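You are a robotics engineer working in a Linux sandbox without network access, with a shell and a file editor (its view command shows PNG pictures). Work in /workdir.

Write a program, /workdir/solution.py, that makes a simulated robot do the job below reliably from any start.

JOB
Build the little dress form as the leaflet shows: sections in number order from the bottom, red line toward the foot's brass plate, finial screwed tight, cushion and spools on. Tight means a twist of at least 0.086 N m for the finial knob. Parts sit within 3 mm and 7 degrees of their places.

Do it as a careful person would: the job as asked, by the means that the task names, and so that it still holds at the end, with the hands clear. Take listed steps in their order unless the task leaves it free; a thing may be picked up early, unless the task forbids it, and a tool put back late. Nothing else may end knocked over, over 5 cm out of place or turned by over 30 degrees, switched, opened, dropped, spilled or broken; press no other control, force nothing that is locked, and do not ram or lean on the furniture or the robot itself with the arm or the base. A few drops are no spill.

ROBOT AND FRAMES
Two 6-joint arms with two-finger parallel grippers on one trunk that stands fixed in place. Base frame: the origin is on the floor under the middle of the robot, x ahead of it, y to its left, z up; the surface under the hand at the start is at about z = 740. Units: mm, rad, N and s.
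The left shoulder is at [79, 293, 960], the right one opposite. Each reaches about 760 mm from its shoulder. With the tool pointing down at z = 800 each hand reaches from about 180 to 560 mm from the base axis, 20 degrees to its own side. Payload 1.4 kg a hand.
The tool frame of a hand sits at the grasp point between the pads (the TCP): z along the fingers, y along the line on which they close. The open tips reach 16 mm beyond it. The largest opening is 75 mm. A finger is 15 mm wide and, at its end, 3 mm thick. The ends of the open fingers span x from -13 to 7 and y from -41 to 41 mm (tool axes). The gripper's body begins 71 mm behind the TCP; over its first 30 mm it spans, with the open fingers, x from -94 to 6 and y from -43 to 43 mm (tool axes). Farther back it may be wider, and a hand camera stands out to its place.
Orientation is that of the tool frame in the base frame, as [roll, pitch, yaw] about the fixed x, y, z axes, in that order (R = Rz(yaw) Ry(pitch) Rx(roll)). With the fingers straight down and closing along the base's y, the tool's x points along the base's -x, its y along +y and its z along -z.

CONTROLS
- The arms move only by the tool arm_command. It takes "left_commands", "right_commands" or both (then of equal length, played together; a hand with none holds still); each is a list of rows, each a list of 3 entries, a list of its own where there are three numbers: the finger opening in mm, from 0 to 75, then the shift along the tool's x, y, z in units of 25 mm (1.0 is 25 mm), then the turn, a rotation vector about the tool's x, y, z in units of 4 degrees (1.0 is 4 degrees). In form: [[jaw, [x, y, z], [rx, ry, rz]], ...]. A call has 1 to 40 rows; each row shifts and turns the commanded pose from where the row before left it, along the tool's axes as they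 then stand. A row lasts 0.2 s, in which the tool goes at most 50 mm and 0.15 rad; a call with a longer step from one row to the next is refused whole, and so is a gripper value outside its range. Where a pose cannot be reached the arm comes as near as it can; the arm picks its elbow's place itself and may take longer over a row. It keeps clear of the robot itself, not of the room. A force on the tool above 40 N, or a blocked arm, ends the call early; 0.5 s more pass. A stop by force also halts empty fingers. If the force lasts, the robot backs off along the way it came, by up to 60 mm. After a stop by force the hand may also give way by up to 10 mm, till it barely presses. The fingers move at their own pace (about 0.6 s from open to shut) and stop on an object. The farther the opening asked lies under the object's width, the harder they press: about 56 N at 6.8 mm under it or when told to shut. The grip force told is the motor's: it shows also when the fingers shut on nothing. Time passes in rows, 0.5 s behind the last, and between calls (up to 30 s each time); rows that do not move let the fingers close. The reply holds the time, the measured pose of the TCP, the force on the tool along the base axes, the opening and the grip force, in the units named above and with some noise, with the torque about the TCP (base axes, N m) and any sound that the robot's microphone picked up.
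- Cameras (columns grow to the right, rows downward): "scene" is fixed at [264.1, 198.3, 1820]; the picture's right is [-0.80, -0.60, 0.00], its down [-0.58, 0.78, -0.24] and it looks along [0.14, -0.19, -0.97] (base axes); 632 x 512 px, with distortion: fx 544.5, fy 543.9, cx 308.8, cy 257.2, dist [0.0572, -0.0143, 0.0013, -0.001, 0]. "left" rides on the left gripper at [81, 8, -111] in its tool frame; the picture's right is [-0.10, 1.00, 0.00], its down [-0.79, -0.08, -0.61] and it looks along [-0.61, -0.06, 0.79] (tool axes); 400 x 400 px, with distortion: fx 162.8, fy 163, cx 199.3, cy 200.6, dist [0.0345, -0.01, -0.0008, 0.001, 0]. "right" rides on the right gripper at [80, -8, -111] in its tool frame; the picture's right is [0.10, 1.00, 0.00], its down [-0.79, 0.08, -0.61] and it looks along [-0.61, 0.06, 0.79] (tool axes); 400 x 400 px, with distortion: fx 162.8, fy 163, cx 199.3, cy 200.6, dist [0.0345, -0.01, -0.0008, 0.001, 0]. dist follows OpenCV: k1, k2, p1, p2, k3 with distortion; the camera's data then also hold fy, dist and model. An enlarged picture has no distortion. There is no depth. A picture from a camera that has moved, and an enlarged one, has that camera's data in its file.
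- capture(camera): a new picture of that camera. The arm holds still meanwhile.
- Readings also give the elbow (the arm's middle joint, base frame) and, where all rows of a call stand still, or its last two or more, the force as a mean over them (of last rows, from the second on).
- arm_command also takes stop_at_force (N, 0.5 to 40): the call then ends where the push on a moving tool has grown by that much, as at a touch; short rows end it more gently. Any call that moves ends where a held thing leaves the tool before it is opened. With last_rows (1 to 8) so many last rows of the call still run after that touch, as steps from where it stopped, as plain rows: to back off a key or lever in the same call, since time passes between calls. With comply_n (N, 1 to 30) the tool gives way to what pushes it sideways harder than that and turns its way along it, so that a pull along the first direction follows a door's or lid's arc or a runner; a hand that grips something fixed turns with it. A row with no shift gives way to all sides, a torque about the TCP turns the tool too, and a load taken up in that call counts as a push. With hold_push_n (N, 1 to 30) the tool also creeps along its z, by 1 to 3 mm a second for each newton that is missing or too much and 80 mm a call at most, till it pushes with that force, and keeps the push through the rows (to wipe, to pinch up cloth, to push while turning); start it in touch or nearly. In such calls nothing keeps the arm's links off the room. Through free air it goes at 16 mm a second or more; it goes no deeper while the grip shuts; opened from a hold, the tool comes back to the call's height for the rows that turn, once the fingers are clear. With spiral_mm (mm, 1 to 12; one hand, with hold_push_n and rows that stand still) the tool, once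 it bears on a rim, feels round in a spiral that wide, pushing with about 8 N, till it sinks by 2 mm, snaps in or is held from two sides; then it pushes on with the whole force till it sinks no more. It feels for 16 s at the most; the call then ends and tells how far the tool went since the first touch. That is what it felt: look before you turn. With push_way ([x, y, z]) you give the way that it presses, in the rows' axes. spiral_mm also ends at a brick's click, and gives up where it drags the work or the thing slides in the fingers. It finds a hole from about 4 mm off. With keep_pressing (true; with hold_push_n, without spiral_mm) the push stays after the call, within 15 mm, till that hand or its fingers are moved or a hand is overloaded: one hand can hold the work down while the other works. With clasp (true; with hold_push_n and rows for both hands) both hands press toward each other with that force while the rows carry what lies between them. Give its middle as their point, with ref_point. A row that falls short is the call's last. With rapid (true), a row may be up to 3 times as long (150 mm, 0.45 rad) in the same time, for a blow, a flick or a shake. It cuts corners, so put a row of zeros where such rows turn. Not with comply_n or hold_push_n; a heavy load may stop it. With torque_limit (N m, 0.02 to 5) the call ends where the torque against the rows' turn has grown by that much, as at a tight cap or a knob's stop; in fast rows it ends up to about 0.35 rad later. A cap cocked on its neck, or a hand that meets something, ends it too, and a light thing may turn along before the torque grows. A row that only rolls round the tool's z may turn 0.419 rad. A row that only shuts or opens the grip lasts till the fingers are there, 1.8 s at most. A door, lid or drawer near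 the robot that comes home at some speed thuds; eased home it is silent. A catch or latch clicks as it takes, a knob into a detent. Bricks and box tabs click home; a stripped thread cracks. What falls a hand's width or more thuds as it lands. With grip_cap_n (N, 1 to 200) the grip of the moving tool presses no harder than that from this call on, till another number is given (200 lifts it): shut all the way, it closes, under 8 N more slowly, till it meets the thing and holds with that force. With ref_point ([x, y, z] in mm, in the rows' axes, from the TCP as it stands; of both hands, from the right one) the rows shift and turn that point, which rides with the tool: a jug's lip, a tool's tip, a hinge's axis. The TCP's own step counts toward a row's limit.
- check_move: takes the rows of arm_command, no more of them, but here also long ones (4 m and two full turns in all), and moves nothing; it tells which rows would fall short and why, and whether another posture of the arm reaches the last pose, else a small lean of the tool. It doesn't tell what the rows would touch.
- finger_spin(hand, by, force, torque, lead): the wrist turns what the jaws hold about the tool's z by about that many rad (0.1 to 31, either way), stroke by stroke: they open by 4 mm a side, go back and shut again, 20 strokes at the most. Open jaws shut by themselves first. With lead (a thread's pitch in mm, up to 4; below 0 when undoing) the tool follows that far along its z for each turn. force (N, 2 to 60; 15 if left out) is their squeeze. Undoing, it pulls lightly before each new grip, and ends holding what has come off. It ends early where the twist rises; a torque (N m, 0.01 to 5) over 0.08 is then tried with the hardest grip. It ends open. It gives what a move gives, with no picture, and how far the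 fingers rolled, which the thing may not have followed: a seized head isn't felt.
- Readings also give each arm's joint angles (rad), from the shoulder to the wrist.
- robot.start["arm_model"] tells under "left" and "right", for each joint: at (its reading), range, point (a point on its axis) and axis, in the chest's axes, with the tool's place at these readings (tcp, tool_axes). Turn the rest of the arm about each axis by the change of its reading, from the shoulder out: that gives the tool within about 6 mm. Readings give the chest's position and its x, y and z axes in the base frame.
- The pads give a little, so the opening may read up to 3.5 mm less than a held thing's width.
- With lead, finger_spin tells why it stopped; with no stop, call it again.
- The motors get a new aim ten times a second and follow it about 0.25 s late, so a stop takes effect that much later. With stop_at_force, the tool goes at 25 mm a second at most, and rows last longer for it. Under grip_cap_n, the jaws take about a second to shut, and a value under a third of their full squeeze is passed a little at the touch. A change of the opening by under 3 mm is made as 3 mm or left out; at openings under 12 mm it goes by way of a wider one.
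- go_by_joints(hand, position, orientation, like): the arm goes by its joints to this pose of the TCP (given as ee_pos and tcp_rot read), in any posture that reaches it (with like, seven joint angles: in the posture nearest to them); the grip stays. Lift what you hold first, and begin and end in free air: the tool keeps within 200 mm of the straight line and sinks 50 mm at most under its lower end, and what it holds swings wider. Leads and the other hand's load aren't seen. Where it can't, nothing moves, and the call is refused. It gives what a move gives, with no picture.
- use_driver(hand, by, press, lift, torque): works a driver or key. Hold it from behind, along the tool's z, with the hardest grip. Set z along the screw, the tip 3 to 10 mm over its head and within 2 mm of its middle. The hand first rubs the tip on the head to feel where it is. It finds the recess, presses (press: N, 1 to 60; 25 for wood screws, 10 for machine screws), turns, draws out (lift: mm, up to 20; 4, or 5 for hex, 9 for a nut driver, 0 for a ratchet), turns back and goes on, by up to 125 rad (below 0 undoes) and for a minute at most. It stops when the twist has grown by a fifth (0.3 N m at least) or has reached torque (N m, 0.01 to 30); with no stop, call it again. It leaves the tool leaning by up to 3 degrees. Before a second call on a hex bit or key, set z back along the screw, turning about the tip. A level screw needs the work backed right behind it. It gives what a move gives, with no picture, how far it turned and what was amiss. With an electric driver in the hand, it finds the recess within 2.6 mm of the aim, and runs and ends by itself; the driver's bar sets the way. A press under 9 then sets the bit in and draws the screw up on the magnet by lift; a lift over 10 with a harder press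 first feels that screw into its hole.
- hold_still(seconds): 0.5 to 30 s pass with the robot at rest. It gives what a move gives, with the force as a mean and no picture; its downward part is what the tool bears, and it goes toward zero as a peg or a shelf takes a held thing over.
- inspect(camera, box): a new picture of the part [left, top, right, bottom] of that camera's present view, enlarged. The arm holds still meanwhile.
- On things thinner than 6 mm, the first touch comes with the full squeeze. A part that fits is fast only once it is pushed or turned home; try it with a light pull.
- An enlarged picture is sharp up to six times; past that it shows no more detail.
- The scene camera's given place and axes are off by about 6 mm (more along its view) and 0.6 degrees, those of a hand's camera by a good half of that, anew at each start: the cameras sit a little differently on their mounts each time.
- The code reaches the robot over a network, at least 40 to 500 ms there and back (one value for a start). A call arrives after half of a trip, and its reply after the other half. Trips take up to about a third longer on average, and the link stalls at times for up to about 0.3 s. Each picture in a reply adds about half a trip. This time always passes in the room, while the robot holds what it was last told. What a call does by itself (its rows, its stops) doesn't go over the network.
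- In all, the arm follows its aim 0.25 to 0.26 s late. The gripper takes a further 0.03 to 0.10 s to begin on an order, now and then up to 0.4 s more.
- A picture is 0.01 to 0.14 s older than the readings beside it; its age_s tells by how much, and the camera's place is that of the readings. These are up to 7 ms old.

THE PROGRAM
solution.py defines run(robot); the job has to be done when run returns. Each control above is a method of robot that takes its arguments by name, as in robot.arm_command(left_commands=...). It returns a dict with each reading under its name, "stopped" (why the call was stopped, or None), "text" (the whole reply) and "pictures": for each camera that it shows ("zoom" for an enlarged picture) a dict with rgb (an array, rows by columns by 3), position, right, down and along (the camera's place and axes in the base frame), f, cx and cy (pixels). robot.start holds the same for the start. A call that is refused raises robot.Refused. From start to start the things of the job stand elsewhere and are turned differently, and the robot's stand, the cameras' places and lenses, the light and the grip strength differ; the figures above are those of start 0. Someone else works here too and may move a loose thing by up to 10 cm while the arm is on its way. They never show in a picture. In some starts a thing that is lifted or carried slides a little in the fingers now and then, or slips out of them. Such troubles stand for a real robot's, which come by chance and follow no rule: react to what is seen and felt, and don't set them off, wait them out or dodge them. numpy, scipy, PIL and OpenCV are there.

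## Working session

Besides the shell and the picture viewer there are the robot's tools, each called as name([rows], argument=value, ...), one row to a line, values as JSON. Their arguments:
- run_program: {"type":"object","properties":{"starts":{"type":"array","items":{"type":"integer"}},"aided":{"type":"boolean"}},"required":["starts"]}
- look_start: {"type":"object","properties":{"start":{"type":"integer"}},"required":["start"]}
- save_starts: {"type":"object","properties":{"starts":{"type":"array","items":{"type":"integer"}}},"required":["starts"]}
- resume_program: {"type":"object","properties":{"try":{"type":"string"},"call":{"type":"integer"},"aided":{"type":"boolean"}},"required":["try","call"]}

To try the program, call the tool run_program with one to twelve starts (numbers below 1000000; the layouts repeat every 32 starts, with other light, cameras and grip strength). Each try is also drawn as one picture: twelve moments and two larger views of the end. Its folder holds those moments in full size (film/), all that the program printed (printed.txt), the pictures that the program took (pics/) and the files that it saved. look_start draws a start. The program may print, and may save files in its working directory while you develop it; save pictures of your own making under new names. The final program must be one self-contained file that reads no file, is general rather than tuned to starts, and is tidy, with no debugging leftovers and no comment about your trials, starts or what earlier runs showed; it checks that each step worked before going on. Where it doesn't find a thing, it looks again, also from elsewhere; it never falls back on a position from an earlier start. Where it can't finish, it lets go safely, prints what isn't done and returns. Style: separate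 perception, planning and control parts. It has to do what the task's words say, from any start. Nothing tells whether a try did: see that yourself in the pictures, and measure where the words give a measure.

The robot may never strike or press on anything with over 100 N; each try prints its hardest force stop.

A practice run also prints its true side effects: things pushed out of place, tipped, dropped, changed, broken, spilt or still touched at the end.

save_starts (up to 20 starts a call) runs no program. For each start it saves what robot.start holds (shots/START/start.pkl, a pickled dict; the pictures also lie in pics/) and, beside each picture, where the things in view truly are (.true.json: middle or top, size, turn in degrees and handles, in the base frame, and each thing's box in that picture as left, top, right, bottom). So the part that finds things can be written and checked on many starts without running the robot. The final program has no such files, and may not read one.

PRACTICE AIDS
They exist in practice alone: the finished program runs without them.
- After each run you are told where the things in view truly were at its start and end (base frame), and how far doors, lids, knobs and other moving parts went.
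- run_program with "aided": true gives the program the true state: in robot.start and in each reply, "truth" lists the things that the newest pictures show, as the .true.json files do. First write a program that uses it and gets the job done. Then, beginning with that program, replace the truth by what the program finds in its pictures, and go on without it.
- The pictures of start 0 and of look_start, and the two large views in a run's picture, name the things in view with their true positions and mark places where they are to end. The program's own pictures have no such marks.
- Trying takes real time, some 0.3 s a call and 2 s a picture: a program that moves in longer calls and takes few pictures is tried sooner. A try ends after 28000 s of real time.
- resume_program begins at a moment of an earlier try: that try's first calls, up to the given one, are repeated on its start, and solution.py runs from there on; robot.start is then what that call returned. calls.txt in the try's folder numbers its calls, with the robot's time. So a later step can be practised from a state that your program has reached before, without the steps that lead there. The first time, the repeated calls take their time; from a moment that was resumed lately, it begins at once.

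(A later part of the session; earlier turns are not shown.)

```bash
cd /workdir; cat src/g_control.py src/h_handling.py
```

```text
from f_planning import *

# ======================================================================================================
# Control
# ======================================================================================================

# How far each joint trails its command, by friction, once it has moved.
FRICTION = np.array([0.0045, 0.014, 0.007, 0.007, 0.0075, 0.0065])
# A swing of the joints that overcomes their friction and hardly shifts the tool.
SWING = np.array([0.005, 0.0135, -0.0105, 0.008, 0.008, 0.0065])
# What the command must add to the joints for the sag of an empty arm.
BIAS = np.array([0.0, -0.004, -0.001, -0.001, 0.0, 0.0])
# How hard the joints hold against a load, in N mm for each rad.
STIFFNESS = np.array([85e3, 85e3, 85e3, 10e3, 10e3, 10e3])


class Setback(Exception):
    """A step did not work out as planned."""


def paced(side, path, speed):
    """Postures, one to a row, along a chain of postures: easing in and out, at up to a speed in mm/s."""
    fine = np.vstack([np.linspace(a, b, 12, endpoint=False) for a, b in zip(path, path[1:])] + [path[-1]])
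    poses = [forward(side, q) for q in fine]
    steps = np.array([twist(inv(A) @ B) for A, B in zip(poses, poses[1:])])
    lengths = np.max([norm(steps[:, :3], axis=1), 330 * norm(steps[:, 3:], axis=1),
                      280 * abs(np.diff(fine, axis=0)).max(1)], 0)
    way = np.concatenate([[0], np.cumsum(lengths + 1e-6)])
    ramp = 2 + int(speed / 80)
    count = int(way[-1] / (0.2 * speed)) + ramp
    pace = np.minimum((np.minimum(np.arange(count), np.arange(count)[::-1]) + 1) / ramp, 1)
    marks = np.cumsum(pace) / pace.sum() * way[-1]
    return list(np.column_stack([np.interp(marks, way, angles) for angles in fine.T]))


class Arm:
    """Moves one arm along joint paths and keeps the belief up with its readings."""

    def __init__(self, robot, belief, side):
        self.robot, self.belief, self.side = robot, belief, side
        self.jaw, self.camera_offsets, self.bias, self.weight, self.adrift = WIDEST, [], BIAS, 0.0, True
        self.aim = self.read_joints(robot.start)
        self.take(robot.start)

    def read_joints(self, reply):
        q = np.delete(reply[f"{self.side}_joint angles"], 2) - np.array([0, 0, 1, 1, 1, 0]) * math.pi / 2
        return q * [-1, 1, 1, 1, -1, -1] if self.side == "left" else q

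    def take(self, reply):
        self.q, self.gap = self.read_joints(reply), reply[f"{self.side}_finger_gap"]
        self.force, self.torque = (np.array(reply[f"{self.side}_{what}"]) for what in ("force", "torque"))
        self.stopped, self.fresh = reply["stopped"], True
        if f"{self.side} hand out of reach" in reply["text"]:
            self.stopped = "a pose is out of reach"
        if self.stopped:
            self.aim, self.adrift = self.command(self.q), True
        self.belief.read(self.side, self.q, self.aim - self.command(self.q))

    def read_camera(self, camera):
        """A picture's camera pose is a finer reading than the joints', but for a fixed offset."""
        T = camera @ inv(MOUNT[self.side])
        if self.fresh:
            self.camera_offsets.append(T[:3, 3] - forward(self.side, self.q)[:3, 3])
        T[:3, 3] -= np.mean(self.camera_offsets, 0)
        self.q, self.fresh = joints(self.side, T)[0], False
        self.belief.read(self.side, self.q, self.aim - self.command(self.q))

    def command(self, q):
        """The aim at which the arm, with the weight that it bears, comes to rest at joint readings."""
        T, points, axes = chain(self.side, q)
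        return q + self.bias + self.weight * np.cross(axes, T[:3, 3] - points)[:, 2] / STIFFNESS

    def order(self, control, aim, **arguments):
        try:
            reply = control(**arguments)
        except self.robot.Refused as refusal:
            raise Setback(str(refusal)) from refusal
        self.aim = aim
        self.take(reply)

    def jump(self, q):
        """Goes by joints through free air; afterwards the robot's command is known exactly."""
        T = forward(self.side, q)
        self.order(self.robot.go_by_joints, q, hand=self.side, position=T[:3, 3].tolist(),
                   orientation=Rotation.from_matrix(T[:3, :3]).as_euler("xyz").tolist())
        self.adrift = bool(self.stopped)

    def play(self, aims, **options):
        """Plays one row for each aim."""
        for first in range(0, len(aims), 40):
            chunk = aims[first:first + 40]
            poses = [forward(self.side, q) for q in [self.aim, *chunk]]
            steps = [twist(inv(A) @ B) for A, B in zip(poses, poses[1:])]
            rows = [[float(self.jaw), (step[:3] / 25).tolist(), (step[3:] / math.radians(4)).tolist()]
                    for step in steps]
            self.order(self.robot.arm_command, chunk[-1], **{f"{self.side}_commands": rows}, **options)
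            if self.stopped:
                raise Setback(self.stopped)

    def follow(self, postures, speed=200.0):
        """Goes through postures and comes to rest in the last."""
        self.bias = BIAS
        aims = [self.command(q) for q in postures]
        aims[-1] += np.sign(postures[-1] - [self.q, *postures][-2]) * FRICTION
        self.play(paced(self.side, [self.aim, *aims], speed) + [aims[-1]] * 2)
        if self.adrift:
            self.jump(aims[-1])

    def line(self, T):
        """Joint readings along the straight way to a true tool pose."""
        now = self.belief.hand(self.side)
        count = int(norm(T[:3, 3] - now[:3, 3]) / 15) + 1
        path = [self.belief.readings_for(self.side, blend(now, T, (k + 1) / count)) for k in range(count)]
        if path[-1][1] < 0:
            raise Setback("a pose is out of reach")
        return [q for q, _ in path]

    def glide(self, T, speed=60.0):
        """Takes the tool straight to a true pose, leading the joints by their friction."""
        path = self.line(T)
        lead = np.clip((path[-1] - self.q) / 0.004, -1, 1) * FRICTION
        self.play(paced(self.side, [self.aim, *(self.command(q) + lead for q in path)], speed))

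    def trace(self, poses, speed=150.0, **options):
        """Takes the tool through true poses, leading each joint by its friction in the way that it then moves."""
        path = paced(self.side, [self.q] + [self.belief.readings_for(self.side, T)[0] for T in poses], speed)
        leads = np.clip(np.diff([self.q, *path], axis=0) / 0.002, -1, 1) * FRICTION
        self.play([self.command(q) + lead for q, lead in zip(path, leads)], **options)

    def miss(self, T):
        """How far the tool is short of a pose."""
        return T[:3, 3] - self.belief.hand(self.side)[:3, 3]

    def ease(self, T, speed=60.0):
        """Goes straight to a pose and swings out there, which leaves the joints free of their friction."""
        path = self.line(T)
        aims = [self.command(q) for q in path]
        approach = paced(self.side, [self.aim, *aims], speed) if norm(self.miss(T)) > 4 else []
        swings = [aims[-1] + size * (-1) ** k * SWING for k, size in enumerate(np.linspace(1.9, 0.5, 8))]
        self.play(approach + [aim for aim in swings for _ in range(2)] + aims[-1:])
        self.bias = self.bias + 0.5 * np.clip(path[-1] - self.q, -0.03, 0.03)

    def settle(self, T, across, along, tries=3):
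        """Eases to a pose till it is met sideways and in height."""
        for _ in range(tries):
            self.ease(T)
            miss = self.miss(T)
            note("settle", miss)
            if norm(miss[:2]) < across and abs(miss[2]) < along:
                break

    def hoist(self, T, weight):
        """Lifts a heavy load to a pose, and corrects the guess of its weight by how far the arm sags."""
        self.weight = weight
        for _ in range(4):
            self.glide(T)
            note("hoist", self.weight, self.miss(T), self.force)
            if abs(self.miss(T)[2]) < 5:
                break
            self.weight = float(np.clip(self.weight + self.miss(T)[2] / 5, 0, 15))

    def circle(self, T, radius):
        """Runs a level spiral out from a pose and back in."""
        radii = radius * np.concatenate([np.linspace(0.5, 1, 4), np.ones(7), np.linspace(0.9, 0, 9)])
        poses = [shift(r * math.cos(0.9 * k), r * math.sin(0.9 * k), 0) @ T for k, r in enumerate(radii)]
        self.play([self.command(self.belief.readings_for(self.side, T)[0]) for T in poses])

    def grip(self, jaw, force=200):
        self.jaw = jaw
        self.play([self.aim] * 3, grip_cap_n=force)

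    def pause(self):
        self.play([self.aim] * 3)
from g_control import *

# ======================================================================================================
# Skills: getting about, taking parts and putting them down
# ======================================================================================================

# Lookouts of the left arm, mirrored for the right: bearing and distance from the shoulder, height, turn, tilt.
LOOKOUTS = [(0.0, 310, 1000, 0.0, 0.05), (0.35, 400, 980, -0.9, 0.25), (0.3, 260, 990, -1.5, 0.05),
            (0.75, 270, 990, -0.3, 0.0), (0.35, 470, 980, 0.3, 0.3), (0.0, 450, 1000, 0.0, 0.3),
            (-0.25, 470, 940, 1.1, 0.35), (-0.6, 480, 990, 0.45, 0.42), (-0.8, 340, 980, -0.6, 0.1),
            (-0.8, 400, 950, -0.75, 0.4)]
PARKED = (0.6, 230, 1000, 0.0, 0.2)
# How far a part may shift and turn in the fingers.
IN_HAND = np.array([1.2, 0.7, 1.2, 0.03, 0.04, 0.02])
SQUEEZE, FOOT_WEIGHT = 16.0, 10.0


class Handling:
    """Works with one arm at a time, while the other is parked."""

    def __init__(self, robot):
        self.belief = Belief()
        self.arms = {side: Arm(robot, self.belief, side) for side in SIDES}
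        self.eyes = {side: Eye(robot, self.belief, arm) for side, arm in self.arms.items()}
        self.planner, self.busy, self.built = None, None, []

    def load(self, side):
        return next((name for name, holder in self.belief.holder.items() if holder == side), None)

    def bulk(self, side):
        """The opening of a hand, and its load with the pose in it."""
        arm, name = self.arms[side], self.load(side)
        return max(arm.gap, arm.jaw), name and (name, self.belief.poses[name])

    def clearance(self, side, q):
        return self.planner.room().clearance(side, q, *self.bulk(side))

    def route(self, side, q):
        return self.planner.room().route(side, self.arms[side].q, q, *self.bulk(side))

    def travel(self, side, q):
        """Takes an arm through the room to a posture, after parking the other."""
        if self.busy not in (None, side):
            self.park()
        self.busy, route = side, self.route(side, q)
        if route is None:
            raise Setback("there is no free way")
        self.arms[side].follow(route, 140 if self.load(side) else 200)

    def park(self):
        if self.busy:
            self.travel(self.busy, posture(self.busy, *PARKED))
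            self.busy = None

    def hover(self, side, T, *heights):
        """Travels to the first of some heights above a tool pose that is in reach."""
        for height in heights:
            q, margin = self.belief.readings_for(side, shift(0, 0, height) @ T)
            if margin > 0.03:
                return self.travel(side, q)
        raise Setback("a pose is out of reach")

    def rise(self, side, height):
        """Lifts a hand straight up as far as it reaches, or else up and back."""
        now = self.belief.hand(side)
        for way, share in itertools.product((UP, 0.6 * (UP - now[:3, 2])), (1, 0.7, 0.45)):
            T = shift(*way * share * height) @ now
            if self.belief.readings_for(side, T)[1] > 0.02:
                return self.arms[side].glide(T)

    def survey(self):
        """Goes round all lookouts, high above the table: finds the parts, charts the rest, calibrates the arms."""
        for side, arm in self.arms.items():
            arm.jump(posture(side, *PARKED))
        for side, arm in self.arms.items():
            for number, lookout in enumerate(LOOKOUTS):
                arm.follow([posture(side, *lookout)])
                if number < 2:
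                    self.eyes[side].check_fingers()
                self.eyes[side].sweep()
            arm.follow([posture(side, *PARKED)])
        self.planner = Planner(self.belief, *chart_table(self.eyes.values(), self.belief))

    def search(self):
        """Goes round the lookouts till no part is missing."""
        for eye in self.eyes.values():
            eye.tried.clear()
        for side in sorted(SIDES, key=lambda side: side != self.busy):
            postures, self.arms[side].jaw = [posture(side, *lookout) for lookout in LOOKOUTS], WIDEST
            while postures:
                q = postures.pop(np.argmin([norm(q - self.arms[side].q) for q in postures]))
                if self.clearance(side, q) > 20 and self.route(side, q):
                    self.travel(side, q)
                    self.eyes[side].sweep(self.built)
                    if len(self.belief.poses) == len(SHAPES):
                        return
        raise Setback("can't find: " + ", ".join(name for name in ORDER if name not in self.belief.poses))

    def approach(self, move):
        """Brings the open hand over a part and makes sure of it and of its neighbours."""
        name, side = move.name, move.side
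        self.arms[side].jaw = move.grasp.opening
        self.hover(side, self.belief.where(name) @ move.grasp.hand, HOVER + 15, HOVER, 25)
        if not self.eyes[side].confirm(name, IN_HAND if self.belief.on_foot(name) else on_table(1.5, 0.04)):
            self.belief.forget(name)
            raise Setback(f"the {name} isn't where it was")
        self.eyes[side].sweep([name, *self.built])

    def pick(self, move):
        name, side, grasp = move.name, move.side, move.grasp
        arm, eye, belief = self.arms[side], self.eyes[side], self.belief
        T = belief.where(name) @ grasp.hand
        if self.planner.room(name).reaches(side, T, grasp.opening, HOVER) < 1.5:
            raise Setback(f"there is no room to take the {name}")
        arm.settle(shift(0, 0, 22) @ T, 2.0, 2.0, 2)
        arm.glide(T)
        if not eye.confirm(name, on_table(0.7, 0.015)):
            raise Setback(f"the {name} isn't between the fingers")
        T = belief.where(name) @ grasp.hand
        note("at", arm.miss(T))
        if norm(arm.miss(T) / [2.5, 2.5, 1.6]) > 1:
            arm.settle(T, 2.0, 1.2, 2)
        held = inv(belief.hand(side)) @ belief.where(name)
        held[1, 3] = inv(grasp.hand)[1, 3]
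        lift = 22 + belief.on_foot(name) * PLACES[name][1]
        arm.grip(0, SQUEEZE if grasp.width > 24 else 200)
        note("gripped", name, "gap", arm.gap, "width", grasp.width, "force", arm.force, "moved", arm.miss(T))
        if not max(grasp.width - 4.5, 1.5) < arm.gap < grasp.width + 3:
            raise Setback(f"the fingers didn't close on the {name}")
        belief.put(name, held, IN_HAND, side)
        if name == "foot":
            arm.hoist(shift(0, 0, lift) @ T, FOOT_WEIGHT)
        else:
            self.rise(side, lift)
        self.check_load(side)
        note("lifted", name, "gap", arm.gap, "force", arm.force, "slid", twist(inv(held) @ belief.poses[name]) * [1, 1, 1, 57, 57, 57])

    def check_load(self, side):
        name = self.load(side)
        if self.arms[side].gap < 1.5 or not self.eyes[side].confirm(name, IN_HAND):
            raise Setback(f"the {name} isn't in the hand as it should be")

    def hand_for(self, name, target):
        """The tool pose that gives a held part a pose; a round part keeps its present turn."""
        if name in ROUND:
            target = target @ pose(rz(heading(inv(target) @ self.belief.where(name))))
        return target @ inv(self.belief.poses[name])

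    def let_go(self, side):
        arm = self.arms[side]
        arm.weight = 0.0
        arm.grip(min(arm.gap + 14, WIDEST))

    def set_down(self, side, target):
        arm, belief, name = self.arms[side], self.belief, self.load(side)
        self.hover(side, target @ inv(belief.poses[name]), 25, 15)
        self.eyes[side].sweep(self.built)
        self.check_load(side)
        T = self.hand_for(name, target)
        if self.planner.room().reaches(side, T, arm.gap + 12, 15) < 1.5:
            raise Setback(f"there is no room to put the {name} down")
        arm.settle(shift(0, 0, 12) @ T, 4.0, 2.5, 3)
        for depth in (1.5, 3.5, 6.0):
            arm.glide(shift(0, 0, -depth) @ T, 30)
            if arm.miss(T)[2] > -1.0:
                break
        if arm.weight:
            arm.weight, arm.bias = 0.0, BIAS
            arm.glide(belief.hand(side), 30)
        note("down", arm.miss(T), arm.force)
        now = belief.where(name)
        self.let_go(side)
        belief.put(name, standing(*now[:2, 3], heading(now)), on_table(1, 0.02))
        self.rise(side, HOVER)
        if not self.eyes[side].confirm(name, on_table(2, 0.04)):
            belief.forget(name)
            raise Setback(f"the {name} isn't where it was put")

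    def lose(self, name):
        self.belief.forget(name)

    def recover(self):
        """After a setback: gets the working hand clear and empty, and looks afresh."""
        side = self.busy
        if side is None:
            return
        arm, name = self.arms[side], self.load(side)
        arm.pause()
        if name and arm.gap < 1.5:
            note("DROPPED", name)
            self.lose(name)
            name = None
        if name is None and arm.jaw == 0:
            self.let_go(side)
        if self.clearance(side, arm.q) < 40:
            self.rise(side, HOVER)
        if name is None:
            return self.eyes[side].sweep(self.built)
        self.eyes[side].confirm(name, IN_HAND * 2)
        target = self.planner.spot_for_load(name, side, arm.gap)
        if target is None:
            raise Setback(f"there is nowhere to put the {name} down")
        self.set_down(side, target)
```

```bash
cd /workdir; cat src/i_building.py src/j_job.py
```

```text
from h_handling import *

# ======================================================================================================
# Skills: fitting parts and tightening the finial
# ======================================================================================================

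# How far a part on the form may shift and turn between two looks.
ON_FORM = np.array([0.7, 0.7, 0.3, 0.006, 0.006, 0.01])
# How high the finial stands over its seat when its thread begins to take.
THREAD = 6.0
# Turning the finial twists the form: first by the play of its joints, then like a spring of about 0.6 N m a rad.
PLAY_TWIST, TIGHT_TWIST, MOST_TWIST = 0.27, 0.5, 0.57
# What the wrist must feel beyond the free running of the finial, in N m: well over the 0.086 that count as tight.
TIGHT_TORQUE = 0.12
# Swings of the form's top that leave each joint in the middle of its play.
SWAYS = (0.22, -0.18, 0.14, -0.1, 0.06, -0.03, 0.0)


def support_of(name):
    return "foot" if name in ORDER[1:5] else "shoulder" if name == "finial" else ORDER[ORDER.index(name) - 1]


class Building(Handling):
    """Puts held parts on the form by sight, and works the finial."""

    def seat_of(self, name):
        """The pose in which a part sits on the one under it; of alike ones, that nearest to its present turn."""
        under = support_of(name)
        seat = self.belief.where(under) @ inv(PLACES[under][0]) @ PLACES[name][0]
        step = 1e-3 if name in ROUND else math.pi / 2 if name == "pole" else math.tau
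        if under == "pole":
            quarters = round(heading(inv(seat) @ self.belief.where("foot")) / (math.pi / 2))
            seat = seat @ pose(rz(quarters * math.pi / 2))
        return seat @ pose(rz(step * round(heading(inv(seat) @ self.belief.where(name)) / step)))

    def offset(self, name):
        """The twist from a part's seat to where it is."""
        return twist(inv(self.seat_of(name)) @ self.belief.where(name))

    def over_seat(self, name, height, turn=0.0):
        """The tool pose that holds a part at a height over its seat."""
        return self.seat_of(name) @ pose(rz(turn), UP * height) @ inv(self.belief.poses[name])

    def watch(self, side, name, spread=ON_FORM / 2):
        """Measures a part and the one under it in one picture; tells whether each showed."""
        eye, under = self.eyes[side], support_of(name)
        self.belief.loosen(name, IN_HAND / 3)
        self.belief.loosen(under, spread)
        points = [carry(T, SHAPES[name].vertices) for T in (self.belief.where(name), self.seat_of(name))]
        if under != "foot":
            vertices = SHAPES[under].vertices
            points.append(carry(self.belief.where(under), vertices[vertices[:, 2] > SHAPES[under].height - 48]))
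        view = eye.zoom(np.vstack(points), 25 if under == "foot" else 8)
        return [eye.measure(view, part, 0.4) for part in (name, under)]

    def see_both(self, side, name, spread=ON_FORM / 2):
        """Measures a part and the one under it, allowing for more and more of a shift."""
        for scale in (1, 3, 8):
            seen = self.watch(side, name, spread * scale)
            if all(seen):
                return
            if not seen[0]:
                self.belief.loosen(name, IN_HAND * scale)
        raise Setback(f"the {name} and its seat don't both show where they should")

    def align(self, side, name, height):
        """Brings a held part to a height right over its seat."""
        for _ in range(4):
            self.arms[side].ease(self.over_seat(name, height))
            self.see_both(side, name)
            note("align", self.offset(name) * [1, 1, 1, 57, 57, 57])
            if norm(self.offset(name)[:2]) < 1.1:
                break

    def lower(self, side, name, floor):
        """Lowers a part to a height over its seat in short steps, and circles where it sticks."""
        arm, entry, radius = self.arms[side], PLACES[name][1], 3.0
        aim = entry - 4
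        arm.glide(self.over_seat(name, aim), 25)
        while radius < 6.5:
            height = self.offset(name)[2]
            note("down", aim, self.offset(name)[:3], "force", arm.force)
            if height < floor + 0.8:
                break
            if height > aim + 3.2:
                aim = max(height - 4.5, floor - 3)
                note("CIRCLE", radius)
                arm.circle(self.over_seat(name, aim), radius)
                radius += 1
            else:
                aim = max(min(aim, height) - (5 if height > entry - 6 else 9), floor - 3)
                arm.glide(self.over_seat(name, aim), 25)

    def fit(self, move):
        """Puts the held part on the form. The finial is only started on its thread."""
        name, side = move.name, move.side
        arm, belief, entry = self.arms[side], self.belief, PLACES[name][1]
        floor = THREAD * (name == "finial")
        self.hover(side, move.target @ inv(belief.poses[name]), entry + 26, entry + 18, entry + 12)
        self.check_load(side)
        self.see_both(side, name, ON_FORM * 2)
        for _ in range(3):
            self.align(side, name, entry + 6)
            self.lower(side, name, floor)
            if name == "finial":
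                arm.trace([self.over_seat(name, floor - 2, -0.1 * (k + 1)) for k in range(10)])
            self.watch(side, name)
            note("seated", self.offset(name) * [1, 1, 1, 57, 57, 57])
            if self.offset(name)[2] < max(entry - 4, floor + 0.8):
                break
            if name == "finial":
                arm.trace([self.over_seat(name, entry + 2, 0.1 * (k + 1)) for k in range(10)])
            arm.glide(self.over_seat(name, entry + 8), 25)
        else:
            raise Setback(f"the {name} won't go on")
        seat = self.seat_of(name) @ shift(0, 0, floor)
        self.let_go(side)
        belief.put(name, seat, ON_FORM * 2)
        self.rise(side, 28)
        if not self.seated(side, name):
            raise Setback(f"the {name} doesn't sit right")

    def seated(self, side, name):
        self.see_both(side, name)
        offset = self.offset(name) - [0, 0, THREAD * (name == "finial"), 0, 0, 0]
        note("left", offset * [1, 1, 1, 57, 57, 57])
        return norm(offset[:2]) < 2.5 and abs(offset[2]) < 2.0 and norm(offset[3:]) < 0.1

    def lose(self, name):
        """A part that slips out right over its seat may well have dropped onto it."""
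        if self.built and support_of(name) in self.built and norm(self.offset(name)[:2]) < 6:
            self.belief.put(name, self.seat_of(name) @ shift(0, 0, 2), IN_HAND * 2)
        else:
            self.belief.forget(name)

    def form_twist(self, side):
        """Looks at the top of the form; gives how far it is twisted clockwise against the foot."""
        self.belief.loosen("finial", ON_FORM)
        self.see_both(side, "finial", np.array([0.8, 0.8, 0.3, 0.004, 0.004, 0.08]))
        turned = -heading(inv(self.belief.where("foot")) @ self.belief.where("shoulder"))
        note("twist", math.degrees(turned), "height", self.offset("finial")[2], self.arms[side].force, float(self.arms[side].torque[2]))
        return turned

    def round_finial(self, strokes, azimuth):
        """The pose of a hand that is to grip the finial from an azimuth."""
        return pose(rz(azimuth), self.belief.where("finial")[:3, 3]) @ strokes.grasp.hand

    def come_to_finial(self):
        """Brings an open hand round the finial; gives the strokes that it can make there."""
        plans = [self.planner.plan_strokes(side) for side in sorted(SIDES, key=lambda side: side != self.busy)]
        strokes = next((plan for plan in plans if plan), None)
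        if strokes is None:
            raise Setback("no hand can turn the finial")
        side, middle = strokes.side, (strokes.first + strokes.last) / 2
        self.arms[side].jaw = strokes.grasp.opening
        self.hover(side, self.round_finial(strokes, middle), 28, 20, 10)
        self.form_twist(side)
        self.arms[side].glide(self.round_finial(strokes, middle))
        return strokes, middle

    def grip_finial(self, strokes, now, azimuth):
        """Swings the open hand round the finial to an azimuth and grips. Gives its pose against the form's axis."""
        side, arm = strokes.side, self.arms[strokes.side]
        if abs(azimuth - now) > 0.01:
            arm.trace([self.round_finial(strokes, a) for a in np.linspace(now, azimuth, 13)[1:]], 200)
        for _ in range(3):
            self.form_twist(side)
            T = self.round_finial(strokes, azimuth)
            note("knob", arm.miss(T))
            if norm(arm.miss(T) / [2.5, 2.5, 1.5]) < 1:
                break
            arm.ease(T)
        hand = inv(pose(rz(azimuth), self.belief.where("finial")[:3, 3])) @ self.belief.hand(side)
        hand[1, 3] = 0
        arm.grip(0)
        if abs(arm.gap - strokes.grasp.width + 1) > 3:
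            raise Setback("the fingers didn't close on the finial")
        return hand

    def turn_finial(self, side, hand, start, end, share):
        """Carries the gripped finial round the form's axis between two azimuths; gives the form's twist.

        The top of the form is expected to turn along by a share of that.
        """
        centre = [*self.belief.where("foot")[:2, 3], self.belief.where("finial")[2, 3] - 0.3]
        azimuths = np.linspace(start, end, int(abs(end - start) / 0.1) + 2)[1:]
        self.arms[side].trace([pose(rz(azimuth), centre) @ hand for azimuth in azimuths], torque_limit=0.3)
        self.belief.poses["shoulder"] = self.belief.poses["shoulder"] @ pose(rz(share * (end - start)))
        return self.form_twist(side)

    def stroke(self, strokes, hand, step, running):
        """Turns the gripped finial in steps till the stroke ends or it is tight, then lets the form unwind.

        Gives the hand's azimuth and whether the finial is tight. Adds to the torques felt while it runs free.
        """
        side, azimuth, turned, tight = strokes.side, strokes.first, 0.0, False
        while azimuth > strokes.last + 0.01 and not tight:
            loaded = turned > PLAY_TWIST + 0.04
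            start, azimuth = azimuth, max(azimuth - (0.12 if loaded else step), strokes.last)
            turned = self.turn_finial(side, hand, start, azimuth, 0.4 * loaded)
            torque = self.arms[side].torque[2]
            if turned < PLAY_TWIST + 0.04:
                running.append(torque)
            tight = turned > (TIGHT_TWIST if torque - np.median(running or [0.05]) > TIGHT_TORQUE else MOST_TWIST)
        if turned > PLAY_TWIST + 0.04:
            note("LOADED", math.degrees(turned), float(torque), float(np.median(running or [0.05])), tight)
            start, azimuth = azimuth, min(azimuth + turned - PLAY_TWIST, strokes.first)
            self.turn_finial(side, hand, start, azimuth, 1.0)
        return azimuth, tight

    def tighten(self):
        """Screws the finial down stroke by stroke, with care in the first strokes and near its seat."""
        strokes, azimuth = self.come_to_finial()
        side, heights, running, tight = strokes.side, [], [], False
        while not tight:
            hand = self.grip_finial(strokes, azimuth, strokes.first)
            heights.append(self.offset("finial")[2])
            if len(heights) > 10 and heights[-11] - heights[-1] < 0.5:
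                raise Setback("the finial doesn't go down")
            step = 0.2 if heights[-1] < 0.45 else 0.45 if len(heights) < 2 or heights[-1] < 0.9 else math.pi
            azimuth, tight = self.stroke(strokes, hand, step, running)
            self.arms[side].grip(strokes.grasp.opening)
        self.form_twist(side)
        self.rise(side, 28)
        if self.offset("finial")[2] > 1.5:
            raise Setback("the finial jams above its seat")

    def straighten(self):
        """Sways the form by its tight finial less and less, till its top is in line with the foot."""
        strokes, azimuth = self.come_to_finial()
        side, hand = strokes.side, self.grip_finial(strokes, azimuth, azimuth)
        turned = self.form_twist(side)
        for count, wanted in enumerate(SWAYS + (0.0,) * 3):
            if count < len(SWAYS) or abs(turned) > 0.025:
                start, azimuth = azimuth, float(np.clip(azimuth + turned + wanted, strokes.last, strokes.first))
                turned = self.turn_finial(side, hand, start, azimuth, 1.0)
        self.arms[side].grip(strokes.grasp.opening)
        self.rise(side, 28)
        return strokes

    def review(self, strokes):
        """Looks over the whole form from a step back; gives each part's twist from its place on the foot."""
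        side, belief, eye = strokes.side, self.belief, self.eyes[strokes.side]
        middle = (strokes.first + strokes.last) / 2
        self.hover(side, shift(*rz(middle) @ [-70, 0, 0]) @ self.round_finial(strokes, middle), 0, -20)
        for name in ORDER[ORDER.index("hem board"):ORDER.index("shoulder")]:
            belief.put(name, belief.where("foot") @ PLACES[name][0], np.array([1.2, 1.2, 0.3, 0.004, 0.004, 0.07]))
        offsets = {}
        for names in (ORDER[:5], ORDER[5:]):
            view = eye.zoom(np.vstack([carry(belief.where(name), SHAPES[name].vertices) for name in names]), 8)
            for name in names:
                belief.loosen(name, ON_FORM)
                if eye.measure(view, name, 0.35):
                    offsets[name] = twist(inv(belief.where("foot") @ PLACES[name][0]) @ belief.where(name))
                    note("review", name, offsets[name] * [1, 1, 1, 57, 57, 57])
        return offsets
from i_building import *

# ======================================================================================================
# The job
# ======================================================================================================

MOST_TRIES = 8


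class Job(Building):
    """Decides from the state of the work what comes next, and tries again after a setback."""

    def __init__(self, robot):
        super().__init__(robot)
        self.handy, self.tight, self.straight = set(), False, False
        self.tries, self.moves = collections.Counter(), collections.defaultdict(list)

    def plan(self, name, onto_form, ghosts=()):
        return self.planner.plan(name, onto_form, ghosts, self.moves[name])

    def begin(self, move):
        """Should the move fail, its grasp is less likely to be chosen again."""
        self.moves[move.name].append(move)
        self.approach(move)

    def shift_part(self, move):
        self.begin(move)
        self.pick(move)
        self.set_down(move.side, move.target)
        self.moves[move.name].clear()

    def stage(self, name):
        """Moves a part to a handier spot on the table, or else a neighbour that hems it in."""
        loose = [other for other in self.belief.poses if other not in self.built]
        loose.sort(key=lambda other: norm((self.belief.where(other) - self.belief.where(name))[:2, 3]))
        for part in loose[:4]:
            move = self.plan(part, False)
            if move:
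                return self.shift_part(move)
        raise Setback(f"no hand can take the {name}")

    def place_foot(self, name):
        """Stands the foot where both hands reach the top of the form, with its plate toward the robot if that works."""
        move = self.plan(name, True)
        if move is None:
            return self.stage(name)
        self.shift_part(move)
        if math.sin(heading(move.target)) < 0 or self.tries["place_foot", name] > 1:
            self.built.append(name)

    def make_handy(self, name):
        """Sees to it that a part can be taken for building once the form has grown to its place."""
        if self.tries["make_handy", name] > 3 or self.plan(name, True, ORDER[1:ORDER.index(name)]):
            self.handy.add(name)
        else:
            self.stage(name)

    def add(self, name):
        move = self.plan(name, True)
        if move is None:
            return self.stage(name)
        self.begin(move)
        if not (self.belief.on_foot(name) and self.seated(move.side, name)):
            self.pick(move)
            self.fit(move)
        self.built.append(name)

    def find(self, name):
        self.search()

    def fasten(self, name):
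        self.tighten()
        self.tight = True

    def finish(self, name):
        offsets = self.review(self.straighten())
        turns = [abs(offset[5]) for part, offset in offsets.items() if part in SECTIONS + ["hem board", "shoulder"]]
        if len(turns) < 5 or max(turns) > 0.09:
            raise Setback("the form isn't seen to be straight")
        self.straight = True

    def next_step(self):
        """The next thing to do and the part that it is about, or None when all is done."""
        left = [name for name in ORDER if name not in self.built]
        missing = [name for name in left if name not in self.belief.poses]
        if missing:
            return self.find, missing[0]
        if "foot" in left:
            blocking = [name for name in left[1:] if self.planner.in_the_way(name)]
            return (self.stage, blocking[0]) if blocking else (self.place_foot, "foot")
        self.planner.site = self.belief.where("foot").copy()
        awkward = [name for name in left if name not in self.handy]
        if awkward:
            return self.make_handy, min(awkward, key=lambda name: self.belief.where(name)[0, 3])
        if left:
            return self.add, left[0]
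        if not self.tight:
            return self.fasten, "finial"
        return None if self.straight else (self.finish, "finial")

    def attempt(self, action, *arguments):
        try:
            action(*arguments)
        except Setback as setback:
            print("Setback:", setback)
            note("SETBACK", str(setback))
            return False
        return True

    def work(self):
        while step := self.next_step():
            key = step[0].__name__, step[1]
            self.tries[key] += 1
            note("=====", *key)
            if self.tries[key] > MOST_TRIES:
                break
            if not self.attempt(*step) and not any(self.attempt(self.recover) for _ in range(4)):
                break

    def report(self):
        left = [name for name in ORDER if name not in self.built]
        undone = (f"not on the form: {', '.join(left)}" if left else "the finial isn't tight" if not self.tight
                  else None if self.straight else "the form isn't seen to be straight")
        print(f"Not finished: {undone}." if undone else "The dress form is built and its finial is tight.")


def run(robot):
    job = Job(robot)
    if job.attempt(job.survey):
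        job.work()
        job.attempt(job.park)
    job.report()
```

```bash
cd /workdir; cat src/z_dev.py tmp/main_all.py tmp/build.py tmp/ctx.py tmp/last.py tmp/ov.py tmp/ed.py
```

```text
from j_job import *
import os, pickle, time, traceback, glob
np.set_printoptions(precision=1, suppress=True, linewidth=200)
class Dev:
    """recording wrapper (development only)"""
    def __init__(s, robot):
        s.robot = robot; s.start = robot.start; s.Refused = robot.Refused; s.log = []; s.n = 0; s.pic = 0; s.truth = {}; s.t = 0
        s.keep(robot.start, 'start', {})
        s.resumed = robot.start.get('time', 1) > 0.5
        if s.resumed: s.start = pickle.load(open('/workdir/shots/0/start.pkl', 'rb'))
    def keep(s, r, name, k):
        if 'time' in r: s.t = r['time']
        if r.get('truth'):
            sp = 0
            for t in r['truth']:
                key = t['name']
                if 'spool' in key: key += str(sp); sp += 1
                s.truth[key] = t
            s.last_truth = r['truth']
        r = dict(r)
        if r.get('pictures'): r['pictures'] = {c: {**p, 'rgb': None} for c, p in r['pictures'].items()}
        s.log.append((name, k, r))
    def __getattr__(s, name):
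        if name.startswith('__'): raise AttributeError(name)
        def call(**k):
            r = getattr(s.robot, name)(**k); s.n += 1
            if r.get('pictures'): s.pic += 1
            s.keep(r, name, k)
            if r.get('stopped'): note('STOPPED', name, r['stopped'])
            if 'sound' in r.get('text', '').lower() or 'heard' in r.get('text', '').lower(): note('TEXT', r['text'][:900])
            return r
        return call
DEV = {}
def _fmt(w):
    if isinstance(w, Sighting): return 'q=%.2f n=%.0f px=%.2f' % (w.quality, w.support, w.pixel)
    if isinstance(w, float): return '%.2f' % w
    if isinstance(w, list) and w and isinstance(w[0], tuple): return ' | '.join('%s %.2f r%.2f' % (f[1], f[0], f[3]) for f in w[:4])
    return str(w)
def _note(*words):
    r = DEV['robot']
    extra = ''
    if str(words[0]) in ('measure', 'fingers'): extra = ' chi=%.0f' % getattr(DEV['job'].belief, 'surprise', -1)
    print('[c%d p%d t%.0f]' % (r.n, r.pic, r.t), *[_fmt(w) for w in words], extra, file=DEV['out'], flush=True)
    sg = [w for w in words if isinstance(w, Sighting)] + [w[0][2] for w in words if isinstance(w, list) and w and isinstance(w[0], tuple)]
    if sg and hasattr(sg[0], 'outline'):
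        o = sg[0].outline; e = o.errors(sg[0].pose)[0]
        DEV.setdefault('marks', []).append((r.pic, words[0], str(words[1])[:12], o.view.project(carry(sg[0].pose, o.points)).astype(np.float16), e.astype(np.float16), o.strength.astype(np.float16)))
def _install():
    import sys
    for m in list(sys.modules.values()):
        if getattr(m, '__file__', '') and '/workdir/src/' in (m.__file__ or '') and hasattr(m, 'note'): m.note = _note
    globals()['note'] = _note
TRUE = {'iron foot': 'foot', 'pin cushion ring': 'cushion', 'turned pole': 'pole', 'hem board': 'hem board', 'hem section': 'section 1', 'hip section': 'section 2', 'seat section': 'section 3', 'belly section': 'section 4', 'waist section': 'section 5', 'rib section': 'section 6', 'bust section': 'section 7', 'shoulder section': 'shoulder', 'neck piece': 'neck', 'finial knob': 'finial'}
def compare(job, truth):
    sp = ['blue spool', 'yellow spool']; rows = []
    for t in truth:
        n = TRUE.get(t['name']) or (sp.pop(0) if 'spool' in t['name'] else None)
        if n is None: continue
        if n not in job.belief.poses: note('MISSING', n, t['centre']); continue
        V = SHAPES[n].vertices; T = job.belief.where(n); c = carry(T, (V.min(0) + V.max(0)) / 2)
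        dy = 0 if n in ROUND else np.degrees(wrap(heading(T) - np.radians(t['yaw'])))
        if n == 'pole': dy = (dy + 45) % 90 - 45
        rows.append((n, c, c - t['centre'], dy))
    if len(rows) > 3:
        A = np.vstack([[[1, 0, -c[1]], [0, 1, c[0]]] for n, c, d, y in rows]); b = np.concatenate([d[:2] for n, c, d, y in rows]); w = np.ones(len(b))
        for _ in range(10): x = np.linalg.lstsq(A * w[:, None], b * w, rcond=None)[0]; w = 1 / np.sqrt(1 + (b - A @ x) ** 2)
        res = (b - A @ x).reshape(-1, 2)
        note('COMPARE gauge', x * [1, 1, 1e3], 'worst %.1f mm' % abs(res).max(), 'yaw %.1f' % max(abs(r[3]) for r in rows), [(r[0], e.round(1).tolist(), round(r[3], 1)) for r, e in zip(rows, res) if abs(e).max() > 1.5 or abs(r[3]) > 3].__repr__())
def run(robot):
    r = Dev(robot); DEV.update(robot=r, out=open(os.environ.get('DEVLOG', 'log.txt'), 'w')); _install(); t0 = time.process_time()
    try:
        job = DEV['job'] = Job(r)
        dev_main(job, r)
    except Exception:
        print(traceback.format_exc().strip().splitlines()[-1]); note('CRASH', traceback.format_exc())
    finally:
        note('cpu', time.process_time() - t0)
        if not os.environ.get('DEVLOG'): pickle.dump(r.log, open('log.pkl', 'wb'))
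        pickle.dump(DEV.get('marks', []), open(os.environ.get('DEVLOG', 'log.txt')[:-4] + '_marks.pkl', 'wb'))
def attach(job, r):
    for o in [job, *job.arms.values(), *job.eyes.values()]: o.robot = r
def save(job, r, tag, index):
    attach(job, None); recs = {s: e.records for s, e in job.eyes.items()}
    for e in job.eyes.values(): e.records = []
    try:
        state = dict(index=index, belief=job.belief.__dict__, arms={s: a.__dict__.copy() for s, a in job.arms.items()}, eyes={s: dict(felts=e.felts, wide=View(e.wide.image[:1, :1], e.wide.focal, e.wide.centre, e.wide.lens).__dict__) for s, e in job.eyes.items()},
                     planner={k: v for k, v in job.planner.__dict__.items() if k != 'belief'}, job={k: v for k, v in job.__dict__.items() if k not in ('belief', 'arms', 'eyes', 'planner', 'robot', 'moves')})
        for a in state['arms'].values(): a.pop('belief'); a.pop('robot')
        pickle.dump(state, open('ck_%04d_%s.pkl' % (r.n, tag.replace(' ', '')), 'wb'))
    finally:
        attach(job, r)
        for s, e in job.eyes.items(): e.records = recs[s]
def restore(job, f):
    st = pickle.load(open(f, 'rb')); job.belief.__dict__.update(st['belief']); job.__dict__.update(st['job'])
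    for s in SIDES: job.arms[s].__dict__.update(st['arms'][s]); job.eyes[s].__dict__.update(st['eyes'][s]); w = st['eyes'][s]['wide']; job.eyes[s].wide = View(np.zeros((400, 400, 3), np.float32), w['focal'], w['centre'], w['lens'])
    job.planner = Planner.__new__(Planner); job.planner.__dict__.update(st['planner']); job.planner.belief = job.belief
    return st['index']
def tell(r):
    d = {t['name'][:6]: t for t in getattr(r, 'last_truth', [])}
    s = 'TRUTH ' + ' '.join('%s' % int(d[n]['yaw']) if n in d else '.' for n in ['iron f','turned','hem bo','hem se','hip se','seat s','belly ','waist ','rib se','bust s','should','neck p','finial'])
    if 'finial' in d and 'should' in d: s += ' rel %d ' % ((d['finial']['yaw'] - d['should']['yaw'] + 180) % 360 - 180)
    return s + [[int(v) for v in d[n]['centre']] for n in ('iron f', 'should', 'finial') if n in d].__repr__()
def run_all(job, r):
    def checkpointed():
        step = Job.next_step(job)
        if step and (step[0].__name__ != 'make_handy' or not job.handy):
            del job.next_step, job.form_twist
            save(job, r, step[0].__name__ + '_' + step[1], 0)
            job.next_step, job.form_twist = checkpointed, twisted
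        return step
    def twisted(side):
        t = Job.form_twist(job, side)
        if r.truth: note(tell(r))
        return t
    if r.resumed:
        f = open('/workdir/tmp/resume.txt').read().strip(); restore(job, f); r.n = int(f.split('ck_')[1][:4]); note('RESUMED', f); job.tries.clear()
    else:
        job.survey()
        if r.truth: compare(job, list(r.truth.values()))
    job.next_step, job.form_twist = checkpointed, twisted
    job.work(); job.attempt(job.park); job.report(); note('END', job.built[-1:], job.tight, job.straight)
def dev_main(job, r):
    run_all(job, r)
import sys,glob,re
# usage: build.py [dev_main_file]  (no argument: final program)
files=sorted(f for f in glob.glob('/workdir/src/[a-y]_*.py'))
dev=sys.argv[1:] 
parts=[]
for f in files+(['/workdir/src/z_dev.py']+dev if dev else []):
    s=re.sub(r'^from [a-z]_\w+ import \*\n','',open(f).read(),flags=re.M).strip('\n')
    parts.append(s)
s='\n\n\n'.join(parts)+'\n'
if not dev:
    s=s.replace('def note(*words):\n    pass\n\n\n','')
    s=re.sub(r'^ *note\(.*\n','',s,flags=re.M)
open('/workdir/solution.py','w').write(s)
compile(s,'solution.py','exec'); print(len(s.splitlines()),'lines')
import sys,re,glob
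# ctx.py run/start pattern before after [nth...]
f=glob.glob('/workdir/runs/'+sys.argv[1].replace('/','_start'))[0]+'/log.txt'; L=[l.rstrip() for l in open(f) if 'TRUTH' not in l]
hits=[i for i,l in enumerate(L) if re.search(sys.argv[2],l)]
for n in map(int,sys.argv[5:] or [0]):
    i=hits[n]
    for l in L[max(0,i-int(sys.argv[3])):i+int(sys.argv[4])+1]: print(re.sub(r' +',' ',l)[:170])
    print('--')
import sys,glob,cv2,numpy as np
# last.py out run:first:count ...   (picture indices as in the log's p-number; negative = from the end)
ims=[]
for a in sys.argv[1:]:
    run,i,n=a.split(':'); i=int(i); n=int(n)
    d=glob.glob('/workdir/runs/'+run.replace('/','_start'))[0]
    fs=sorted([f for f in glob.glob(d+'/pics/*.png') if not f.split('/')[-1].startswith('000_')],key=lambda f:int(f.split('/')[-1].split('_')[0]))
    i=len(fs)+i if i<0 else i-1
    for k in range(i,min(i+n,len(fs))):
        im=cv2.resize(cv2.imread(fs[k]),(380,380),interpolation=cv2.INTER_AREA); im=(255*(im/255.)**0.75).astype(np.uint8); cv2.putText(im,'%s p%d'%(run,k+1),(4,16),0,0.55,(0,255,255),2); ims.append(im)
cols=min(len(ims),4 if len(ims)!=6 else 3)
while len(ims)%cols: ims.append(np.zeros_like(ims[0]))
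cv2.imwrite('/workdir/tmp/o.png',np.vstack([np.hstack(ims[i:i+cols]) for i in range(0,len(ims),cols)]))
import sys,glob,cv2,pickle,numpy as np
# ov.py run/start:pic[:name] ...  overlay of the fitted outlines (green good, red off, blue weak)
ims=[]
for a in sys.argv[1:]:
    run,i,*nm=a.split(':'); i=int(i)
    d=glob.glob('/workdir/runs/'+run.replace('/','_start'))[0]
    fs=sorted([f for f in glob.glob(d+'/pics/*.png') if not f.split('/')[-1].startswith('000_')],key=lambda f:int(f.split('/')[-1].split('_')[0]))
    im=cv2.imread(fs[i-1]); s=500/im.shape[1]; im=cv2.resize(im,None,fx=s,fy=s,interpolation=cv2.INTER_CUBIC); im=(255*(im/255.)**0.75).astype(np.uint8)
    seen=set()
    for p,kind,name,px,e,st in pickle.load(open(d+'/log_marks.pkl','rb')):
        if p==i and (not nm or nm[0] in name) and name not in seen:
            seen.add(name)
            for (u,v),ee,ss in zip(px.astype(float),e,st): cv2.circle(im,(int((u+.5)*s),int((v+.5)*s)),1,(255,80,0) if ss<.25 else (0,255,0) if abs(ee)<1.4 else (0,0,255),-1)
    cv2.putText(im,'%s p%d'%(run,i),(4,16),0,0.55,(0,255,255),2); ims.append(im[:500,:500])
cols=min(len(ims),3)
while len(ims)%cols: ims.append(np.zeros_like(ims[0]))
cv2.imwrite('/workdir/tmp/o.png',np.vstack([np.hstack(ims[i:i+cols]) for i in range(0,len(ims),cols)]))
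def sub(p, old, new, count=1):
    p='/workdir/src/'+p; s=open(p).read()
    assert s.count(old)>=1, ('not found', p, old)
    assert count!=1 or s.count(old)==1, ('ambiguous', p, old, s.count(old))
    open(p,'w').write(s.replace(old,new))
```

View /workdir/start0/pics/000_scene.png

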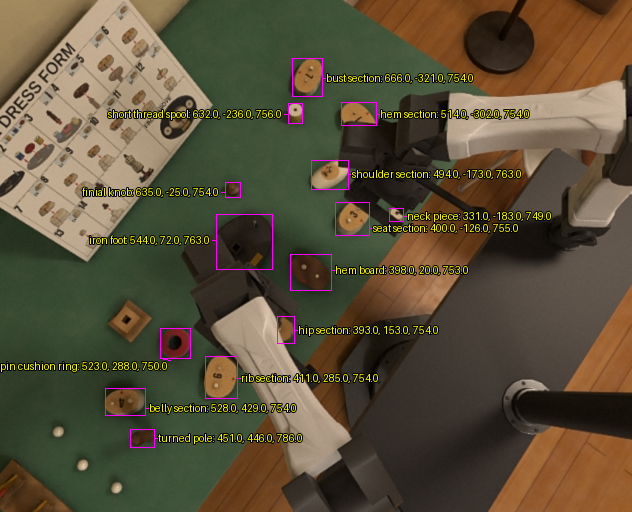

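```bash
cd /workdir; for s in 1 2 3 4 5 6 7 8 9 10 11 13; do echo "== $s"; grep -E "SETBACK|CRASH|END|GONE|DROPPED" runs/024_start$s/log.txt | cut -c1-140; done
```

```text
== 1
[c94 p59 t143] SETBACK the hem board isn't where it was 
[c200 p96 t379] SETBACK the cushion isn't in the hand as it should be 
[c203 p97 t383] SETBACK there is nowhere to put the cushion down 
[c205 p98 t385] SETBACK there is nowhere to put the cushion down 
[c207 p99 t386] SETBACK there is nowhere to put the cushion down 
[c209 p100 t388] SETBACK there is nowhere to put the cushion down 
[c210 p100 t394] END ['blue spool'] False False 
== 2
[c138 p74 t257] SETBACK the section 4 isn't between the fingers 
[c142 p76 t261] GONE section 4 
[c288 p129 t603] SETBACK the fingers didn't close on the pole 
[c301 p133 t628] SETBACK the fingers didn't close on the pole 
[c313 p137 t649] SETBACK the fingers didn't close on the pole 
[c485 p204 t1008] SETBACK the section 4 and its seat don't both show where they should 
[c874 p358 t1773] END ['finial'] True True 
== 3
[c463 p197 t863] SETBACK stopped in row 10 (right hand): the held thing left the tool; the commanded pose is now the measured one 
[c468 p199 t872] SETBACK the section 1 isn't in the hand as it should be 
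[c469 p199 t873] DROPPED section 1 
[c509 p216 t947] SETBACK there is no free way 
[c751 p310 t1366] END ['section 4'] False False 
== 4
[c426 p188 t766] SETBACK the section 3 and its seat don't both show where they should 
[c868 p368 t1510] END ['finial'] True True 
== 5
[c325 p145 t658] SETBACK the pole won't go on 
[c917 p383 t1809] END ['finial'] True True 
== 6
[c275 p127 t540] SETBACK the hem board and its seat don't both show where they should 
[c285 p133 t556] SETBACK the hem board and its seat don't both show where they should 
[c293 p139 t562] SETBACK the hem board and its seat don't both show where they should 
[c302 p145 t577] SETBACK the hem board and its seat don't both show where they should 
[c310 p151 t584] SETBACK the hem board and its seat don't both show where they should 
[c319 p157 t599] SETBACK the hem board and its seat don't both show where they should 
[c547 p250 t1076] SETBACK stopped in row 11 (right hand): the held thing left the tool; the commanded pose is now the measured one 
[c548 p250 t1077] DROPPED neck 
[c857 p377 t1637] END ['finial'] True True 
== 7
[c143 p91 t196] SETBACK stopped in row 11 (right hand): the arm was blocked; the commanded pose is now the measured one 
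[c250 p126 t438] SETBACK the blue spool isn't between the fingers 
[c318 p148 t606] SETBACK the blue spool won't go on 
[c440 p190 t875] SETBACK the yellow spool won't go on 
[c727 p301 t1465] SETBACK stopped in row 13 (right hand): the held thing left the tool; the commanded pose is now the measured one 
[c732 p303 t1472] SETBACK the section 7 isn't in the hand as it should be 
[c733 p303 t1473] DROPPED section 7 
[c1074 p442 t2055] END ['finial'] True True 
== 8
[c119 p73 t192] SETBACK stopped in row 1 (left hand): the force on the tool passed its limit at 40 N (the readings are from after the stop);
[c183 p94 t349] SETBACK the section 1 isn't between the fingers 
[c187 p96 t353] GONE section 1 
[c266 p122 t560] SETBACK the blue spool won't go on 
[c416 p173 t909] SETBACK the pole won't go on 
[c1006 p410 t2102] END ['finial'] True True 
== 9
[c310 p134 t720] SETBACK there is no free way 
[c313 p135 t726] SETBACK there is no free way 
[c315 p136 t730] SETBACK there is no free way 
[c317 p137 t733] SETBACK there is no free way 
[c319 p138 t737] SETBACK there is no free way 
[c319 p138 t737] SETBACK there is no free way 
[c319 p138 t737] END ['yellow spool'] False False 
== 10
[c335 p154 t610] SETBACK the hem board and its seat don't both show where they should 
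[c345 p160 t624] SETBACK the hem board and its seat don't both show where they should 
[c354 p166 t637] SETBACK the hem board and its seat don't both show where they should 
[c363 p172 t650] SETBACK the hem board and its seat don't both show where they should 
[c371 p178 t654] SETBACK the hem board and its seat don't both show where they should 
[c380 p184 t667] SETBACK the hem board and its seat don't both show where they should 
[c388 p190 t672] SETBACK the hem board and its seat don't both show where they should 
[c409 p201 t706] SETBACK the hem board and its seat don't both show where they should 
[c412 p202 t710] SETBACK there is nowhere to put the hem board down 
[c414 p203 t711] SETBACK there is nowhere to put the hem board down 
[c416 p204 t712] SETBACK there is nowhere to put the hem board down 
[c418 p205 t713] SETBACK there is nowhere to put the hem board down 
[c419 p205 t720] END ['pole'] False False 
== 11
[c146 p102 t179] SETBACK can't find: pole 
[c488 p241 t835] SETBACK the hem board and its seat don't both show where they should 
[c498 p247 t849] SETBACK the hem board and its seat don't both show where they should 
[c508 p253 t864] SETBACK the hem board and its seat don't both show where they should 
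[c518 p259 t878] SETBACK the hem board and its seat don't both show where they should 
[c527 p265 t892] SETBACK the hem board and its seat don't both show where they should 
[c537 p271 t906] SETBACK the hem board and its seat don't both show where they should 
[c547 p277 t921] SETBACK the hem board and its seat don't both show where they should 
[c571 p290 t961] SETBACK the hem board and its seat don't both show where they should 
[c574 p291 t964] SETBACK there is nowhere to put the hem board down 
[c576 p292 t966] SETBACK there is nowhere to put the hem board down 
[c578 p293 t967] SETBACK there is nowhere to put the hem board down 
[c580 p294 t968] SETBACK there is nowhere to put the hem board down 
[c581 p294 t976] END ['pole'] False False 
== 13
[c254 p115 t494] SETBACK the blue spool won't go on 
[c430 p180 t862] SETBACK the hem board and its seat don't both show where they should 
[c440 p186 t876] SETBACK the hem board and its seat don't both show where they should 
[c450 p192 t891] SETBACK the hem board and its seat don't both show where they should 
[c459 p198 t904] SETBACK the hem board and its seat don't both show where they should 
[c468 p204 t918] SETBACK the hem board and its seat don't both show where they should 
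[c477 p210 t931] SETBACK the hem board and its seat don't both show where they should 
[c487 p216 t946] SETBACK the hem board and its seat don't both show where they should 
[c496 p222 t953] SETBACK the hem board and its seat don't both show where they should 
[c499 p223 t961] END ['pole'] False False 
```

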